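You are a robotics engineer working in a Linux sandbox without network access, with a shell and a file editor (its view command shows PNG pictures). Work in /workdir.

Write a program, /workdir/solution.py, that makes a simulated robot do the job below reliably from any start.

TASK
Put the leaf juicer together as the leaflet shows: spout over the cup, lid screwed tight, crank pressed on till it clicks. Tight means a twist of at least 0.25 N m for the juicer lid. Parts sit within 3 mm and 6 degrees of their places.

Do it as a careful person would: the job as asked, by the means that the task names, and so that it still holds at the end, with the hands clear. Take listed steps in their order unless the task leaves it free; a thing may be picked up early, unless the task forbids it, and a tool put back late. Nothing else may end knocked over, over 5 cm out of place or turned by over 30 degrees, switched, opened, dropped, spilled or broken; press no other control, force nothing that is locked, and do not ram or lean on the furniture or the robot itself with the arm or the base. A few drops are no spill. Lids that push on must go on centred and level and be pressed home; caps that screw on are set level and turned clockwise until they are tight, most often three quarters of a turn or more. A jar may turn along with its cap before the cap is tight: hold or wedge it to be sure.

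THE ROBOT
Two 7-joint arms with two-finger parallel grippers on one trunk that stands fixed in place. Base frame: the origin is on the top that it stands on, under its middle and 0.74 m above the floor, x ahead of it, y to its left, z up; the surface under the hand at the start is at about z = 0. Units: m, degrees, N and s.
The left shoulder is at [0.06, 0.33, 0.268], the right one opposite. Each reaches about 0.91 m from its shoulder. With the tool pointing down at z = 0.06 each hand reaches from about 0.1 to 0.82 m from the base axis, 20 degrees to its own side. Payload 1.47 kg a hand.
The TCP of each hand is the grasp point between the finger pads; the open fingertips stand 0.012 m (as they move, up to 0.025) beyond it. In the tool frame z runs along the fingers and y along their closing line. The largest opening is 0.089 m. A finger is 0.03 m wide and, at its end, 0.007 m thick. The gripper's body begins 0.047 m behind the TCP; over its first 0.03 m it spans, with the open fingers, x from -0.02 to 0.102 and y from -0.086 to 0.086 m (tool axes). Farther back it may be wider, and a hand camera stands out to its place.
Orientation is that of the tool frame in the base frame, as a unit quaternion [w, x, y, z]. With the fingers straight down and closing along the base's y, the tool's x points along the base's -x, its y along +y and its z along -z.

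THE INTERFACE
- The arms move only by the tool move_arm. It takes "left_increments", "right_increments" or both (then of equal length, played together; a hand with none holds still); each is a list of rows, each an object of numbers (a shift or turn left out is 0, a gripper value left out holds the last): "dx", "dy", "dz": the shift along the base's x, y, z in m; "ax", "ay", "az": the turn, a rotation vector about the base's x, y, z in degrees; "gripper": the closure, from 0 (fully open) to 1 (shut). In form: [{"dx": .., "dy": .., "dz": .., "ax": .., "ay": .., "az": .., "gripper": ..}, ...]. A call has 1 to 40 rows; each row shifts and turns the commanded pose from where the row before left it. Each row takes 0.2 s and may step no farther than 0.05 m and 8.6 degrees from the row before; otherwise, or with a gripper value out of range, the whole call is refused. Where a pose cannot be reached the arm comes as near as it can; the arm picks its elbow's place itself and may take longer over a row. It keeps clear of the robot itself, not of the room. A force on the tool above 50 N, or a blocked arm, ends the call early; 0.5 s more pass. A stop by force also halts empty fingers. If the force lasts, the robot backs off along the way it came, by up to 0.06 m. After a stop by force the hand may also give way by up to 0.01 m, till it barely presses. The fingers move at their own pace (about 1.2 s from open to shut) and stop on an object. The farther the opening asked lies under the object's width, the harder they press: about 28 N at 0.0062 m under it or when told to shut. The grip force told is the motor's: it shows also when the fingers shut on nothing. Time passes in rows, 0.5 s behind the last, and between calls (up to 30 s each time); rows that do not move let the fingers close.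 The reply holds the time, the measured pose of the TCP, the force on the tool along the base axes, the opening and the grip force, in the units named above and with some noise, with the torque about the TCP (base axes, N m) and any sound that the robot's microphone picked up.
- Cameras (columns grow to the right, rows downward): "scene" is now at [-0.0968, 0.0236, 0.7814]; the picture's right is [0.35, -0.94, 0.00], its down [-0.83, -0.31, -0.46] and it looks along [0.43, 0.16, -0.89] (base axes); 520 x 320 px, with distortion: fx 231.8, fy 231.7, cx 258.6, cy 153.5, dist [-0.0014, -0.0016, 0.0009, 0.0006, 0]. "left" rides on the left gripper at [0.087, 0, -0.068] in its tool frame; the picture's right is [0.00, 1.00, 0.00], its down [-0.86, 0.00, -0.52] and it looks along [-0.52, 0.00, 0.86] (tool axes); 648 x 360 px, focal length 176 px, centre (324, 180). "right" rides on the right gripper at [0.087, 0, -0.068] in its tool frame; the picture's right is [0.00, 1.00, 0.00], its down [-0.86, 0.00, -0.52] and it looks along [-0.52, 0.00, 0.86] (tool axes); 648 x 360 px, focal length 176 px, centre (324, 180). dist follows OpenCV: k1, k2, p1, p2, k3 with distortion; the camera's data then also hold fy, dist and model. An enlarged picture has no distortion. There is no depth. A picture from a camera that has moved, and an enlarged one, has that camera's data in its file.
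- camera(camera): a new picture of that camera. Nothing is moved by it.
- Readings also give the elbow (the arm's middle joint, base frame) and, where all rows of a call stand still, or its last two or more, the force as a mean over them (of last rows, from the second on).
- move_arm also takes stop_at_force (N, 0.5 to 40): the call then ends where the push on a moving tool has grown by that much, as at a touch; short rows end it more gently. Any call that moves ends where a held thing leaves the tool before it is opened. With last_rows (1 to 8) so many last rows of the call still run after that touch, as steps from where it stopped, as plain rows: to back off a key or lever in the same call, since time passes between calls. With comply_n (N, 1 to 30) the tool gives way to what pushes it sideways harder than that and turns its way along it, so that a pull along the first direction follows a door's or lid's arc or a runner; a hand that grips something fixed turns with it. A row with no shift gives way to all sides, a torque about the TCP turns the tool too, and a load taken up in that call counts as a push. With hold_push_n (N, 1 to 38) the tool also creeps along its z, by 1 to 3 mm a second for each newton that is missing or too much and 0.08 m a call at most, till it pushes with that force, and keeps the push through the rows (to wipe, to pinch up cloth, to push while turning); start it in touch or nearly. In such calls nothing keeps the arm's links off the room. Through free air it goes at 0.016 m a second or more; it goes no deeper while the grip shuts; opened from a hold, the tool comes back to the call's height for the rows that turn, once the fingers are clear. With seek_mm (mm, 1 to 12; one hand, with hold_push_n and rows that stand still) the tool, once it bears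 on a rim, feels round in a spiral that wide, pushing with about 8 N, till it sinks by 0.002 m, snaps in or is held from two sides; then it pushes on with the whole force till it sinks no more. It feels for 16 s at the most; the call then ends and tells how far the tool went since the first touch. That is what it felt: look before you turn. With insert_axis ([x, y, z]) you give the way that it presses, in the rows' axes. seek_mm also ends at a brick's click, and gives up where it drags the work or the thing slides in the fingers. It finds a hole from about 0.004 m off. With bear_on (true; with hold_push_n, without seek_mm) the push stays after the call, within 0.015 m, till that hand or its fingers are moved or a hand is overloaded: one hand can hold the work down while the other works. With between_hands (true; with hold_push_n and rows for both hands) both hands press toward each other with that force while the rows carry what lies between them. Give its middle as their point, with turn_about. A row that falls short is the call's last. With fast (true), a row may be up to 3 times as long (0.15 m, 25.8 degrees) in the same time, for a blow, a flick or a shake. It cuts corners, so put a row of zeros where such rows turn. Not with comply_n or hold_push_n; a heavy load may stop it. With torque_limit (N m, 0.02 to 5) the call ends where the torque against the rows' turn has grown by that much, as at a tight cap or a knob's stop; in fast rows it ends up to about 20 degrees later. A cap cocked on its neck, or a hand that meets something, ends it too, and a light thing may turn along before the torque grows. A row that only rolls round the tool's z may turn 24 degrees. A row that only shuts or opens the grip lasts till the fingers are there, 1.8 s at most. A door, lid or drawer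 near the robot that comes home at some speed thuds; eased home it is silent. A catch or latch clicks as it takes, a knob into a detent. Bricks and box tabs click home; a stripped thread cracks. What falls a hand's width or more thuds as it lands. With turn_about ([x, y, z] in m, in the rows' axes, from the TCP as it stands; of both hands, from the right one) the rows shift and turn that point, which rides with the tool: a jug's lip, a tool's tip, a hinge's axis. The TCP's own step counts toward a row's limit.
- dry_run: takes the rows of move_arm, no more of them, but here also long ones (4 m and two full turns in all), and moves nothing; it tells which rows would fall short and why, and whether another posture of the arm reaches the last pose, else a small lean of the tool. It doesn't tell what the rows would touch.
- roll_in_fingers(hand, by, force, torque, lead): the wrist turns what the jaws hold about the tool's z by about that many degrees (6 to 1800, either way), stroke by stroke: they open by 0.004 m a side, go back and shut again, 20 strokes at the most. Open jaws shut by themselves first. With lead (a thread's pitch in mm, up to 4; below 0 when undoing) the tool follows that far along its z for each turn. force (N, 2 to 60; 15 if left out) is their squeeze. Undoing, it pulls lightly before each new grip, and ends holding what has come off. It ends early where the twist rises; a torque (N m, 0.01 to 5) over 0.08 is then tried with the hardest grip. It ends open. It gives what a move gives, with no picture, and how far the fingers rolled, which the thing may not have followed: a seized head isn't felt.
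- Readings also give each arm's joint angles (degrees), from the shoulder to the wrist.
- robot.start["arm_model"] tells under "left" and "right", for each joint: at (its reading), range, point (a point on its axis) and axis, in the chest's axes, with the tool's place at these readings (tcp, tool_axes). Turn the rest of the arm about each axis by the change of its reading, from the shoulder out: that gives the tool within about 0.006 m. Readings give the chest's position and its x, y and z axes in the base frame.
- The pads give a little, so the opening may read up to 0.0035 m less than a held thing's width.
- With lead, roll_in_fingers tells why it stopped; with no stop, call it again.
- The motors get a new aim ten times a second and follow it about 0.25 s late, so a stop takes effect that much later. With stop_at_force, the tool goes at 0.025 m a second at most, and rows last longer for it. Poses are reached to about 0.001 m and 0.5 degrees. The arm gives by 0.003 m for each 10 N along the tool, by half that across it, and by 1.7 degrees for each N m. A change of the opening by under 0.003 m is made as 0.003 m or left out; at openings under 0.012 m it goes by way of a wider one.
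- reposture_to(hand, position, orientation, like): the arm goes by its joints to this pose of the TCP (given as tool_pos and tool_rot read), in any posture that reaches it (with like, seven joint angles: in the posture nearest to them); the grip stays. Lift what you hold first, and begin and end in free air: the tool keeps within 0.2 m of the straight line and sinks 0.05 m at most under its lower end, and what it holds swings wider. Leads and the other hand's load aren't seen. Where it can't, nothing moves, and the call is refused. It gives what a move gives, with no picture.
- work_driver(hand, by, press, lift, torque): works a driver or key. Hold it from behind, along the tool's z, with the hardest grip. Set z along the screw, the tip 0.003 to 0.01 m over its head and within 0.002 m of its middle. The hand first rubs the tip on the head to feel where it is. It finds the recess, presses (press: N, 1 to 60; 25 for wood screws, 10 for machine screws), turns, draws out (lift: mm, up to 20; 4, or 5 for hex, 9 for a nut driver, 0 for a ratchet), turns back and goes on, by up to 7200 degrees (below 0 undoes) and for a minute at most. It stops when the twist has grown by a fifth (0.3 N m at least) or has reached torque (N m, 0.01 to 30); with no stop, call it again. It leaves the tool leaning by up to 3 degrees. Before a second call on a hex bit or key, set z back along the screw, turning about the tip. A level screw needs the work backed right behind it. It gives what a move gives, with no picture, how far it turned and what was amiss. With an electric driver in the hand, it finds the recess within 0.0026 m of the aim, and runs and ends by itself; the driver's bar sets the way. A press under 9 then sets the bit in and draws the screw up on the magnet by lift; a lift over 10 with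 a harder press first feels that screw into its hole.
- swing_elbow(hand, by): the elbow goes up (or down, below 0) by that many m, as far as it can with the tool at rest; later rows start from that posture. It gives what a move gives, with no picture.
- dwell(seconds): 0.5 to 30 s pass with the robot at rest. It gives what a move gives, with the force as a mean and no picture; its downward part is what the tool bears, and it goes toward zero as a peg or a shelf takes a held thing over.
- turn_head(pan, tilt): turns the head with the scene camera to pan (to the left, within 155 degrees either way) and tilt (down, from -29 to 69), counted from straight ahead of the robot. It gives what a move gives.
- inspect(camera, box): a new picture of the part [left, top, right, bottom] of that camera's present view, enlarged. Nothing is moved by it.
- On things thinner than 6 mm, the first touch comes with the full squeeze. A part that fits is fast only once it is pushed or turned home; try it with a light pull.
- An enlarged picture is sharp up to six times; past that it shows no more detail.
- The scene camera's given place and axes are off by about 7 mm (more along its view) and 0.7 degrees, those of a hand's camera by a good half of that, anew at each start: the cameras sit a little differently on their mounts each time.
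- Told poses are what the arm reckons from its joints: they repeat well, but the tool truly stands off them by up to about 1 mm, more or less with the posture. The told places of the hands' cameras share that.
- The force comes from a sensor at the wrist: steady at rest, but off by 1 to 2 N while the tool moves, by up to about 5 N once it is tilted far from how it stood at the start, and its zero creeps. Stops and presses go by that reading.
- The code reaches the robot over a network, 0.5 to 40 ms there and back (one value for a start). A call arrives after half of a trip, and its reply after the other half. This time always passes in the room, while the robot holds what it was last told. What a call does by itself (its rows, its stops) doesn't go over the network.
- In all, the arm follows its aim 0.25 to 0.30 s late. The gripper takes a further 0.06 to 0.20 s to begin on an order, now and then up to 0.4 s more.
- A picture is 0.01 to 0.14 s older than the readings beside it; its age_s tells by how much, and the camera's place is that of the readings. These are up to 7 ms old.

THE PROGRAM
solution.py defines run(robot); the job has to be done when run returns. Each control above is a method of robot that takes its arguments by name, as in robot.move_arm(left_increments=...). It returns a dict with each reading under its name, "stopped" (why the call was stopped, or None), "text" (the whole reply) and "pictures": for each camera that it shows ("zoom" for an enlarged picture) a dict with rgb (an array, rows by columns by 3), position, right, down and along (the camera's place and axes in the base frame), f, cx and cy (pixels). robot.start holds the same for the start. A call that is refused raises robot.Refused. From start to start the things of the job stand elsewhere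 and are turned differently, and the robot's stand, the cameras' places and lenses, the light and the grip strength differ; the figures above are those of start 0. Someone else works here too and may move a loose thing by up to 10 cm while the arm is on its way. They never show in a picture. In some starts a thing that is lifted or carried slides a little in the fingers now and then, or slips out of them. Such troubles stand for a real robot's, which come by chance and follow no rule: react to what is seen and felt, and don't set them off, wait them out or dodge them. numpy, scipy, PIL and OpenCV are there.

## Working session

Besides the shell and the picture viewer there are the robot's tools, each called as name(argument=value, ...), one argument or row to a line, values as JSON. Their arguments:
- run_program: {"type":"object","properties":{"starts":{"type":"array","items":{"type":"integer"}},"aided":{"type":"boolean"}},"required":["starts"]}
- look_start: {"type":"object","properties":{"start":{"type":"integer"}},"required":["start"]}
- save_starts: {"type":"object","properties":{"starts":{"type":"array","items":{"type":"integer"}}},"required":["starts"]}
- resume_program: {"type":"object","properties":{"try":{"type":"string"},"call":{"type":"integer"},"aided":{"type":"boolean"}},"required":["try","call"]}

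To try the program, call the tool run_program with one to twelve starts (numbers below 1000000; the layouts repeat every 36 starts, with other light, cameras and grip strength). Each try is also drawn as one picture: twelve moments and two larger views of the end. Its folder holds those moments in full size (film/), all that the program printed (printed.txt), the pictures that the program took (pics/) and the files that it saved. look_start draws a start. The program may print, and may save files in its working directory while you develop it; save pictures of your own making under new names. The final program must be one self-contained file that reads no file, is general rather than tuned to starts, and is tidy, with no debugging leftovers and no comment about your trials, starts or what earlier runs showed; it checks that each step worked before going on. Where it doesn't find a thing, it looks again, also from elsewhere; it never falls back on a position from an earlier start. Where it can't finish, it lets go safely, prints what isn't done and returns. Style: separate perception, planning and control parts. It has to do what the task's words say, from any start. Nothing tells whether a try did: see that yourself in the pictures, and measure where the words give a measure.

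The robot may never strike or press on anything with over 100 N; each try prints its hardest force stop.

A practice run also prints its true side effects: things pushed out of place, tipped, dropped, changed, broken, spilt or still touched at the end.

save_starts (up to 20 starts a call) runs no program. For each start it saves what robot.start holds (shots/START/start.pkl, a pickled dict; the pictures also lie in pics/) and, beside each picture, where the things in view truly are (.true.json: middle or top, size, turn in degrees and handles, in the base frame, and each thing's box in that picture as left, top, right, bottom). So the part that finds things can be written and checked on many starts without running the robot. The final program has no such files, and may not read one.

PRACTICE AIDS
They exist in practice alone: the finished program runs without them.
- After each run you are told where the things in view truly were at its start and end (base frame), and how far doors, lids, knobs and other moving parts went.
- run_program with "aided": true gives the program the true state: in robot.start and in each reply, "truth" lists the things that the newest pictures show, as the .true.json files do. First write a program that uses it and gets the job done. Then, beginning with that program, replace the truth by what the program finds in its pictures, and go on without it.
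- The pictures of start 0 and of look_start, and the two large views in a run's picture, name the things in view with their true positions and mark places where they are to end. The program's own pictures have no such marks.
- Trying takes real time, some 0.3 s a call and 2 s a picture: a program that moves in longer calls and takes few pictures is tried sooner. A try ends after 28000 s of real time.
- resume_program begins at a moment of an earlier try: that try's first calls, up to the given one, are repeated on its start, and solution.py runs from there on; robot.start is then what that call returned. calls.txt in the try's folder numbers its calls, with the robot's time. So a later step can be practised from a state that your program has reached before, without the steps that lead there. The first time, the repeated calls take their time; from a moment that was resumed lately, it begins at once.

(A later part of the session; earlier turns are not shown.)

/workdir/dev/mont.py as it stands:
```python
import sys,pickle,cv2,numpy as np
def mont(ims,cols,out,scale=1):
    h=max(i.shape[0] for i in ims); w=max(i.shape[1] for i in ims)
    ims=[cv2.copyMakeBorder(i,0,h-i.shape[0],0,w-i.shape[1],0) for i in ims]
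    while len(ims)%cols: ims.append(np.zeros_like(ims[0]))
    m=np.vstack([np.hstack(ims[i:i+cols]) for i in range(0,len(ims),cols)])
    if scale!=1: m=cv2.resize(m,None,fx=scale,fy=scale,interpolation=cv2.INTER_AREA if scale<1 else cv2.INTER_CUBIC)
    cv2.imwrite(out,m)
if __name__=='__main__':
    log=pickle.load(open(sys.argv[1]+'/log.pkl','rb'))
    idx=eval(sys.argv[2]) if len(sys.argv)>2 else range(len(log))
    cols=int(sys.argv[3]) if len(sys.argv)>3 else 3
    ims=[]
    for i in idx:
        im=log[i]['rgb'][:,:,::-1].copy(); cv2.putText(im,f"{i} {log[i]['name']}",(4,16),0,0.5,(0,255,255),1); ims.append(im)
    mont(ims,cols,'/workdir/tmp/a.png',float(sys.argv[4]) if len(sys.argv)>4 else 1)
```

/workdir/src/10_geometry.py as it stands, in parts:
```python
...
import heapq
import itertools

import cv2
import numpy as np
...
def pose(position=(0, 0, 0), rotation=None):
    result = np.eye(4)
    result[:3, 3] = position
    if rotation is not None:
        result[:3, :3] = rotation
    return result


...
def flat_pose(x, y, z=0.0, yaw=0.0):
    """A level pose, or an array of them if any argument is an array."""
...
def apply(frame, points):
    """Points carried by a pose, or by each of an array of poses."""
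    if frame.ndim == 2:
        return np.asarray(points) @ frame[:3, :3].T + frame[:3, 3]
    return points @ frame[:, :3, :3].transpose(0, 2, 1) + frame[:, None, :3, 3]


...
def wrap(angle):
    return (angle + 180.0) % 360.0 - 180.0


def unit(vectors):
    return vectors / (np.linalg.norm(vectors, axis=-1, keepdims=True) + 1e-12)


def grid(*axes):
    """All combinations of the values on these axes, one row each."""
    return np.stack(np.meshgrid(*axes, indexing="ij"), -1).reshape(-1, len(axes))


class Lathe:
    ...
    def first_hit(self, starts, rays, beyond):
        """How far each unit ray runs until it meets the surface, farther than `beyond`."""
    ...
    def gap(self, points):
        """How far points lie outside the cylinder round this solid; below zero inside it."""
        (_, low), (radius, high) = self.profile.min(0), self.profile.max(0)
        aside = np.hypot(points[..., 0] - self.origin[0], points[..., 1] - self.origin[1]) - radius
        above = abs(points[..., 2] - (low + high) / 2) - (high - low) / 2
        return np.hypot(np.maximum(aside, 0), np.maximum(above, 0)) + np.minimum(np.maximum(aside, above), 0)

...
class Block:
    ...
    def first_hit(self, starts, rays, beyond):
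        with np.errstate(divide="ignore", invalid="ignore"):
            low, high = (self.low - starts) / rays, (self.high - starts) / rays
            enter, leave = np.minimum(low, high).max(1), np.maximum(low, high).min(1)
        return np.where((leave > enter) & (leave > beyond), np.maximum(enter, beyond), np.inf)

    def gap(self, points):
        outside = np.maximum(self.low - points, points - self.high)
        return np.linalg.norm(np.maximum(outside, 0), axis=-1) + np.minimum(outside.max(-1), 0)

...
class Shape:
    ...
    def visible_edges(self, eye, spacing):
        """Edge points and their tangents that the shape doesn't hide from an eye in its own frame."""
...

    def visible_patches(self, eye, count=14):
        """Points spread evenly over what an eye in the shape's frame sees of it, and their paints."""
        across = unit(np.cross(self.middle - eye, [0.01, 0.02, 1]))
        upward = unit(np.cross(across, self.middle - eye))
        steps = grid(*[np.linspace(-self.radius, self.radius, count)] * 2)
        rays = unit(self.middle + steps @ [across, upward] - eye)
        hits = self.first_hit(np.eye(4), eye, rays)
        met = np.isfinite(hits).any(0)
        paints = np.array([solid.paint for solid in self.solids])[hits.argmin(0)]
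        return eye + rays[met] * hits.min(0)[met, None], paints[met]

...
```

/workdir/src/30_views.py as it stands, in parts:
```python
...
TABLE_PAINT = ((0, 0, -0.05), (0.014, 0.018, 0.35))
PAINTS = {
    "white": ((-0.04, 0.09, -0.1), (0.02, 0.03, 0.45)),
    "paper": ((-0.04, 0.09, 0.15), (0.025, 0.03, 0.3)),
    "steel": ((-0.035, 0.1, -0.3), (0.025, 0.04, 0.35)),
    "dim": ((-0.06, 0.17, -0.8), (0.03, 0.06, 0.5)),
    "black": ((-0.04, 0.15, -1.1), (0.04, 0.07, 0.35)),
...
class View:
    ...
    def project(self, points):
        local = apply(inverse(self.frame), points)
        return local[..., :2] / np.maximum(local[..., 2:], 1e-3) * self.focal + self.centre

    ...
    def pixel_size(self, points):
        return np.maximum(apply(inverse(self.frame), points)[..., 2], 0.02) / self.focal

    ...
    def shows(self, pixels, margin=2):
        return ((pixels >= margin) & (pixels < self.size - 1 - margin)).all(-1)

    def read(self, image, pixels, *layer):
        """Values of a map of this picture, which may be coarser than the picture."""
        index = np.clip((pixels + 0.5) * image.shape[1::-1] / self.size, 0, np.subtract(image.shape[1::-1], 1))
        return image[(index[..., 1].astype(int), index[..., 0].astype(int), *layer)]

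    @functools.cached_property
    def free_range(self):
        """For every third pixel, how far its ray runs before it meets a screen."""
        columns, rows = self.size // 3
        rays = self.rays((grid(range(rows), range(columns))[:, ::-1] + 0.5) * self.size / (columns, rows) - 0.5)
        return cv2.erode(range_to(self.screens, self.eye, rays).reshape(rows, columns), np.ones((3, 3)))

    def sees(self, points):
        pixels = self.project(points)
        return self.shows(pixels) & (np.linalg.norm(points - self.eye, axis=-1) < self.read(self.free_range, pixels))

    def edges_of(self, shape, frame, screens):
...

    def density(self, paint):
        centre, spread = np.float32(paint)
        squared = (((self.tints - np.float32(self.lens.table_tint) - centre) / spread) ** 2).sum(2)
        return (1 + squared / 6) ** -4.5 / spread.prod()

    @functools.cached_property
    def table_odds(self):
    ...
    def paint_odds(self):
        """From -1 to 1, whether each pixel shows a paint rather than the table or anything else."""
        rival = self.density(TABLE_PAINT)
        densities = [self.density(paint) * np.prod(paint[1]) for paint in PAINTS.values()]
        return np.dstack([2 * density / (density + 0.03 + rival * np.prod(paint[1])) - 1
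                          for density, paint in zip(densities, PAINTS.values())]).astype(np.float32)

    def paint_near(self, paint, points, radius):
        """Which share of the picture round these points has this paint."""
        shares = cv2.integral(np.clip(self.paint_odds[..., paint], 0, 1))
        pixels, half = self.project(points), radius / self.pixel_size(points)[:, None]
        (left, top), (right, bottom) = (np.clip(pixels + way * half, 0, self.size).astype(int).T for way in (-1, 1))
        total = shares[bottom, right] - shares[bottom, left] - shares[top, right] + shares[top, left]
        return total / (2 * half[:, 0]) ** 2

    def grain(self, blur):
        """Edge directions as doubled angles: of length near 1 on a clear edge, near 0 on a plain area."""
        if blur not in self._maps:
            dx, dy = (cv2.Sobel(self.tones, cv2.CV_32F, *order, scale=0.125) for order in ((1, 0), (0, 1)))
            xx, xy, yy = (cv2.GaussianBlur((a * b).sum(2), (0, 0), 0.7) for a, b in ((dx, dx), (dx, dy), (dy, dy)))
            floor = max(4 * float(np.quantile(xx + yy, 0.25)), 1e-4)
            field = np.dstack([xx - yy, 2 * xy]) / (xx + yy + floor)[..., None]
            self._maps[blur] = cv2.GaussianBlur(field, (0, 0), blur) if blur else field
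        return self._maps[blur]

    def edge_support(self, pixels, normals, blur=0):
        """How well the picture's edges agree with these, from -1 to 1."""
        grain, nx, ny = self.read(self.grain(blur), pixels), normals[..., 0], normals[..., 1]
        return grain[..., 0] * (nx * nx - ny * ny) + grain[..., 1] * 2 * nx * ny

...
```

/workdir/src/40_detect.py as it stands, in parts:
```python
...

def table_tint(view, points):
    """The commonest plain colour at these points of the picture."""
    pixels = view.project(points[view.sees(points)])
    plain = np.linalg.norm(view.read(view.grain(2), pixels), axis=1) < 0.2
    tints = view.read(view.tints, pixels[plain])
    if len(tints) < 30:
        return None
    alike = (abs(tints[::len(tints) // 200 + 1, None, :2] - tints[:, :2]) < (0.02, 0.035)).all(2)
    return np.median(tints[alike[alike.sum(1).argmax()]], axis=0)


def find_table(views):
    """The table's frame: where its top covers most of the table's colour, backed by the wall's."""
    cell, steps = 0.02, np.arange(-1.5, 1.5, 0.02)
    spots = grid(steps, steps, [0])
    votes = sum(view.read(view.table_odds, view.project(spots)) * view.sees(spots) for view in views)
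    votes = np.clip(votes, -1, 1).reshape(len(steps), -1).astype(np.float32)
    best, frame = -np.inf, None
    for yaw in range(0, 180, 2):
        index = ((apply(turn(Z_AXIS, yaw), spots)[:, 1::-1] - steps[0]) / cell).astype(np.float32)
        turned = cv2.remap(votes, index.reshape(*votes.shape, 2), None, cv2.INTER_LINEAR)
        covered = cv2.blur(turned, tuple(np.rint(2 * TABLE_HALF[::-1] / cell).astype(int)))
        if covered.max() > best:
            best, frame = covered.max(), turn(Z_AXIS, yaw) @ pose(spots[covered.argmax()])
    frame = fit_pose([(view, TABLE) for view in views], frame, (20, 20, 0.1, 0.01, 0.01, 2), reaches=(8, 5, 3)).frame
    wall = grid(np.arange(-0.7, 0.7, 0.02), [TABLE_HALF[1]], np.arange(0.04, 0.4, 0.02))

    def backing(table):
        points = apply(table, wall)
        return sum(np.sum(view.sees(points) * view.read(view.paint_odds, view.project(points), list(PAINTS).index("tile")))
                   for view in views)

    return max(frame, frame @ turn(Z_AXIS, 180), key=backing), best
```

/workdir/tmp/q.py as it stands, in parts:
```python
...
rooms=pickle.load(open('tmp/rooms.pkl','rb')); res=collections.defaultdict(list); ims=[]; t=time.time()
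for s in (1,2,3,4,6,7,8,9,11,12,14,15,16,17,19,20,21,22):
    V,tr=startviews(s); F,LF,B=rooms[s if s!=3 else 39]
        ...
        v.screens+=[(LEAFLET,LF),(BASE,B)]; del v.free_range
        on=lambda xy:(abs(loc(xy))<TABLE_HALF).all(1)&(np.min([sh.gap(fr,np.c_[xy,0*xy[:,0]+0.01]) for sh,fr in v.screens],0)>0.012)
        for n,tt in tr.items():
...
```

View /workdir/tmp/a.png

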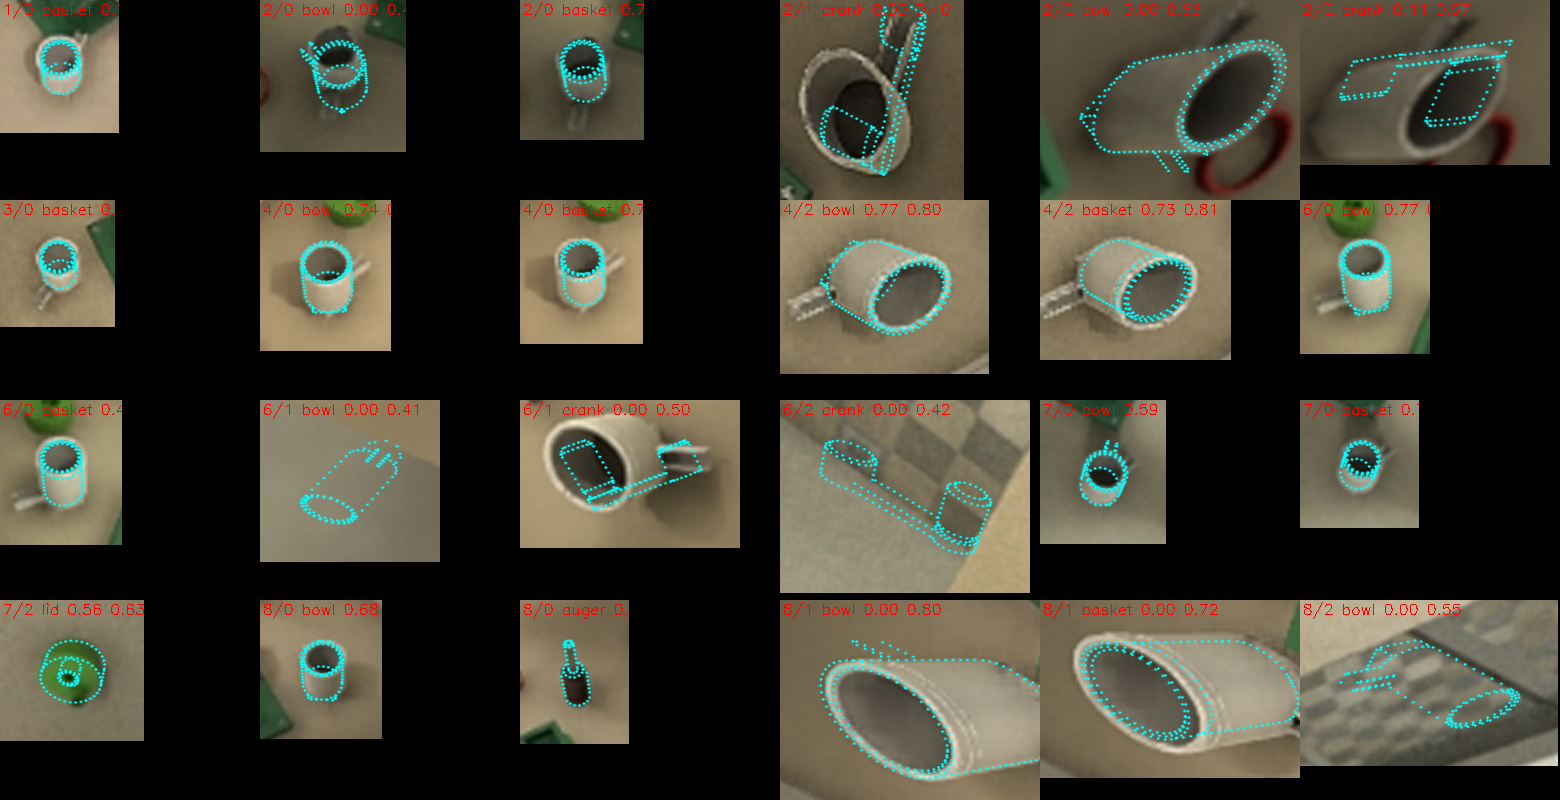

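```bash
cd /workdir; python3 - <<'E'
p='/workdir/src/10_geometry.py'; s=open(p).read()
a=s.index('    def visible_patches'); b=s.index('    @functools.cached_property\n    def skin')
s=s[:a]+'''    def visible_patches(self, eye, count=26):
        """Points spread evenly over what an eye in the shape's frame sees of it, their paints, and a halo round it."""
        across = unit(np.cross(self.middle - eye, [0.01, 0.02, 1]))
        upward = unit(np.cross(across, self.middle - eye))
        plane = self.middle + grid(*[np.linspace(-1.25, 1.25, count) * self.radius] * 2) @ [across, upward]
        rays = unit(plane - eye)
        hits = self.first_hit(np.eye(4), eye, rays)
        met = np.isfinite(hits).any(0)
        paints = np.array([solid.paint for solid in self.solids])[hits.argmin(0)]
        cells = cv2.distanceTransform((~met).reshape(count, count).astype(np.uint8), cv2.DIST_L2, 3).ravel()
        return eye + rays[met] * hits.min(0)[met, None], paints[met], plane[(cells > 1.5) & (cells < 2.5)]

'''+s[b:]
open(p,'w').write(s)

p='/workdir/src/30_views.py'; s=open(p).read()
a=s.index('    def paint_near'); b=s.index('    def grain')
s=s[:a]+'''    def paint_blob(self, paint, points, radius):
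        """By how much this paint is commoner within a radius of these points than just beyond it."""
        sums = cv2.integral(np.clip(self.paint_odds[..., paint], 0, 1))
        pixels, half = self.project(points), radius / self.pixel_size(points)[:, None]

        def total(half):
            (left, top), (right, bottom) = (np.clip(pixels + way * half, 0, self.size).astype(int).T for way in (-1, 1))
            return sums[bottom, right] - sums[bottom, left] - sums[top, right] + sums[top, left]

        return (total(half) - (total(3 * half) - total(2 * half)) / 5) / (2 * half[:, 0]) ** 2

'''+s[b:]
s=s.replace('''    def sees(self, points):
        pixels = self.project(points)
        return self.shows(pixels) & (np.linalg.norm(points - self.eye, axis=-1) < self.read(self.free_range, pixels))
''','''    def sees(self, points, pixels=None):
        pixels = self.project(points) if pixels is None else pixels
        return self.shows(pixels) & (((points - self.eye) ** 2).sum(-1) < self.read(self.free_range, pixels) ** 2)

    def sample(self, image, points, *layer):
        """Values of a map of this picture at these points; 0 where they can't be seen."""
        pixels = self.project(points)
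        return self.read(image, pixels, *layer) * self.sees(points, pixels)
''')
s=s.replace('''        return ((pixels >= margin) & (pixels < self.size - 1 - margin)).all(-1)
''','''        off = abs(pixels - (self.size - 1) / 2) - ((self.size - 1) / 2 - margin)
        return np.maximum(off[..., 0], off[..., 1]) < 0
''')
s=s.replace('''        index = np.clip((pixels + 0.5) * image.shape[1::-1] / self.size, 0, np.subtract(image.shape[1::-1], 1))
        return image[(index[..., 1].astype(int), index[..., 0].astype(int), *layer)]
''','''        row, column = (np.clip((pixels[..., axis] + 0.5) * (count / self.size[axis]), 0, count - 1).astype(int)
                       for axis, count in zip((1, 0), image.shape))
        return image[(row, column, *layer)]
''')
s=s.replace('''    def density(self, paint):
        centre, spread = np.float32(paint)
        squared = (((self.tints - np.float32(self.lens.table_tint) - centre) / spread) ** 2).sum(2)
        return (1 + squared / 6) ** -4.5 / spread.prod()
''','''    def density(self, paint):
        """How likely each pixel's colour is for a paint."""
        centre, spread = np.float32(paint)
        scaled = cv2.transform(self.tints, np.c_[np.eye(3), -centre - self.lens.table_tint] / spread[:, None])
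        return cv2.pow(cv2.transform(scaled * scaled, np.array([[1, 1, 1, 6]]) / 6), -4) / spread.prod()
''')
s=s.replace('''        rival = self.density(TABLE_PAINT)
        densities = [self.density(paint) * np.prod(paint[1]) for paint in PAINTS.values()]
        return np.dstack([2 * density / (density + 0.03 + rival * np.prod(paint[1])) - 1
                          for density, paint in zip(densities, PAINTS.values())]).astype(np.float32)
''','''        table = self.density(TABLE_PAINT)
        return cv2.merge([2 / (1 + (table + 0.04 / math.prod(paint[1])) / self.density(paint)) - 1
                          for paint in PAINTS.values()])
''')
open(p,'w').write(s)
p='/workdir/src/10_geometry.py'; s=open(p).read()
s=s.replace("import itertools\n","import itertools\nimport math\n"); open(p,'w').write(s)

p='/workdir/src/40_detect.py'; s=open(p).read()
a=s.index('@functools.cache\ndef aspect'); b=s.index('def table_tint')
s=s[:a]+'''Aspect = collections.namedtuple("Aspect", "edges tangents patches paints weights halo")


@functools.cache
def aspect(shape, direction):
    """What a shape shows toward a direction. Paints that cover little of it weigh more for their area."""
    eye = shape.middle + max(0.35, 3 * shape.radius) * unit(np.array(direction))
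    patches, paints, halo = shape.visible_patches(eye)
    painted = np.array([paint in PAINTS for paint in paints], bool)
    paints = np.array([list(PAINTS).index(paint) for paint in paints[painted]], int)
    weights = (np.bincount(paints)[paints] / max(len(paints), 1)) ** -0.5
    return Aspect(*shape.visible_edges(eye, shape.radius / 6), patches[painted], paints, weights, halo)


def likeness(view, shape, frames, blur=None):
    """For each pose, how much of the picture's colours and, given a blur, edges the shape explains: about 1 at best."""
    eyes = ((view.eye - frames[:, :3, 3])[:, None] @ frames[:, :3, :3])[:, 0]
    codes = np.rint(3 * unit(eyes - shape.middle)).astype(int)
    _, firsts, groups = np.unique(codes @ [49, 7, 1], return_index=True, return_inverse=True)
    usual, result = aspect(shape, (1, -2, 2)), np.zeros(len(frames))
    for group, first in enumerate(firsts):
        look, chosen = aspect(shape, tuple(codes[first])), frames[groups == group]
        merit = view.sample(view.paint_odds, apply(chosen, look.patches), look.paints) @ look.weights / usual.weights.sum()
        spilt = view.sample(view.paint_odds, apply(chosen, look.halo), np.bincount(usual.paints).argmax())
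        merit -= np.maximum(spilt, 0).sum(1) / len(usual.halo)
        if blur is not None:
            points = apply(chosen, look.edges)
            pixels, normals = view.normals(points, look.tangents @ chosen[:, :3, :3].transpose(0, 2, 1))
            support = (view.edge_support(pixels, normals, blur) - 0.2) * view.sees(points, pixels)
            merit = 0.5 * merit + 0.8 * support.sum(1) / len(usual.edges)
        result[groups == group] = merit
    return result


def peaks(guesses, merits, apart, count, least):
    """The best rows of x, y and yaw, leaving out those that are much like a better one."""
    chosen = []
    while len(chosen) < count and merits.max(initial=least) > least:
        chosen.append(guesses[merits.argmax()])
        alike = ((np.linalg.norm(guesses[:, :2] - chosen[-1][:2], axis=1) < apart)
                 & (abs(wrap(guesses[:, 2] - chosen[-1][2])) < 50))
        merits = np.where(alike, least, merits)
    return chosen


def search(views, thing, rest, allowed, yaws=None):
    """Likely poses of a thing that lies in one way on the table, as pairs of merit and pose, the best first.

    `allowed` tells for points whether the thing's middle may be there.
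    """
    shape, middle = thing.shape, apply(rest, thing.shape.middle)
    step = shape.radius / 6
    if yaws is None:
        yaws = [0] if thing.plain and abs(rest[2, 2]) > 0.99 else range(0, 360, 20)

    def frames(guesses):
        x, y, yaw = np.transpose(guesses)
        if len(yaws) == 1:
            yaw = np.degrees(np.arctan2(views[0].eye[1] - y, views[0].eye[0] - x))
        return flat_pose(x, y, 0, yaw) @ pose(-middle * (1, 1, 0)) @ rest

    def merits(guesses, fineness=None):
        size = np.median([view.pixel_size(np.r_[guesses[0, :2], middle[2]]) for view in views])
        return sum(likeness(view, shape, frames(guesses), fineness and min(8, round(0.5 * fineness / size)))
                   for view in views)

    spots = grid(*[np.arange(-1.1, 1.1, step)] * 2, middle[2:])
    spots = spots[allowed(spots)]
    if shape.radius < 0.15:
        paint = np.bincount(aspect(shape, (1, -2, 2)).paints).argmax()
        blobs = sum(view.paint_blob(paint, spots, 0.6 * shape.radius) * view.sees(spots) for view in views)
        centres = np.reshape(peaks(spots, blobs, 1.2 * shape.radius, 4, 0.03), (-1, 3))
        spots = spots[(np.linalg.norm(spots[:, None] - centres, axis=2) < 0.7 * shape.radius).any(1)]
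    if not len(spots):
        return []
    guesses = np.c_[np.repeat(spots[:, :2], len(yaws), 0), np.tile(yaws, len(spots))]
    guesses = guesses[np.argsort(-merits(guesses))[:400]]
    nudges = grid(*[np.linspace(-0.7, 0.7, 5) * step] * 2, np.linspace(-12, 12, 5) if len(yaws) > 1 else [0])
    found = []
    for guess in peaks(guesses, merits(guesses, step), shape.radius / 2, 3, 0.05):
        near = merits(guess + nudges, step / 3)
        found.append((near.max(), frames(guess + nudges[[near.argmax()]])[0]))
    return sorted(found, key=lambda pair: -pair[0])


'''+s[b:]
s=s.replace("sum(view.read(view.table_odds, view.project(spots)) * view.sees(spots) for view in views)","sum(view.sample(view.table_odds, spots) for view in views)")
s=s.replace('''        points = apply(table, wall)
        return sum(np.sum(view.sees(points) * view.read(view.paint_odds, view.project(points), list(PAINTS).index("tile")))
                   for view in views)
''','''        return sum(view.sample(view.paint_odds, apply(table, wall), list(PAINTS).index("tile")).sum() for view in views)
''')
open(p,'w').write(s)
E
sed -i '1s/^/import os; os.environ["OPENBLAS_NUM_THREADS"]="1"\n/' dev/lib.py; echo 'cv2.setNumThreads(1)' >> dev/lib.py
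python3 - <<'E'
s=open('/workdir/tmp/q.py').read()
s=s.replace("on=lambda xy:(abs(loc(xy))<TABLE_HALF).all(1)&(np.min([sh.gap(fr,np.c_[xy,0*xy[:,0]+0.01]) for sh,fr in v.screens],0)>0.012)","on=lambda P:(abs(loc(P[:,:2]))<TABLE_HALF-0.03).all(1)")
s=s.replace("(1,2,3,4,6,7,8,9,11,12,14,15,16,17,19,20,21,22)","(1,2,3,4,6,7,8,9,11,12,14,15)")
open('/workdir/tmp/q.py','w').write(s)
E
time python3 tmp/q.py 0
```

```text
26.339966773986816
cup        n20 true [0.32 0.5  0.59 0.72] false [0.04 0.4  0.49] wins 0.95
sieve      n30 true [0.23 0.43 0.52 0.65] false [0.   0.24 0.29] wins 1.0
bowl       n26 true [0.   0.   0.67 0.81] false [0.54 0.71 0.76] wins 0.73
basket     n18 true [0.   0.   0.61 0.74] false [0.6  0.8  0.81] wins 0.44
seal ring  n21 true [0.57 0.64 0.76 0.87] false [0.2  0.41 0.44] wins 1.0
auger      n24 true [0.2  0.22 0.37 0.45] false [0.   0.09 0.13] wins 1.0
lid        n24 true [0.44 0.47 0.62 0.73] false [0.51 0.61 0.67] wins 0.88
crank      n18 true [0.   0.   0.38 0.53] false [0.24 0.31 0.35] wins 0.56
real	0m26.718s
user	0m26.423s
sys	0m0.248s
```

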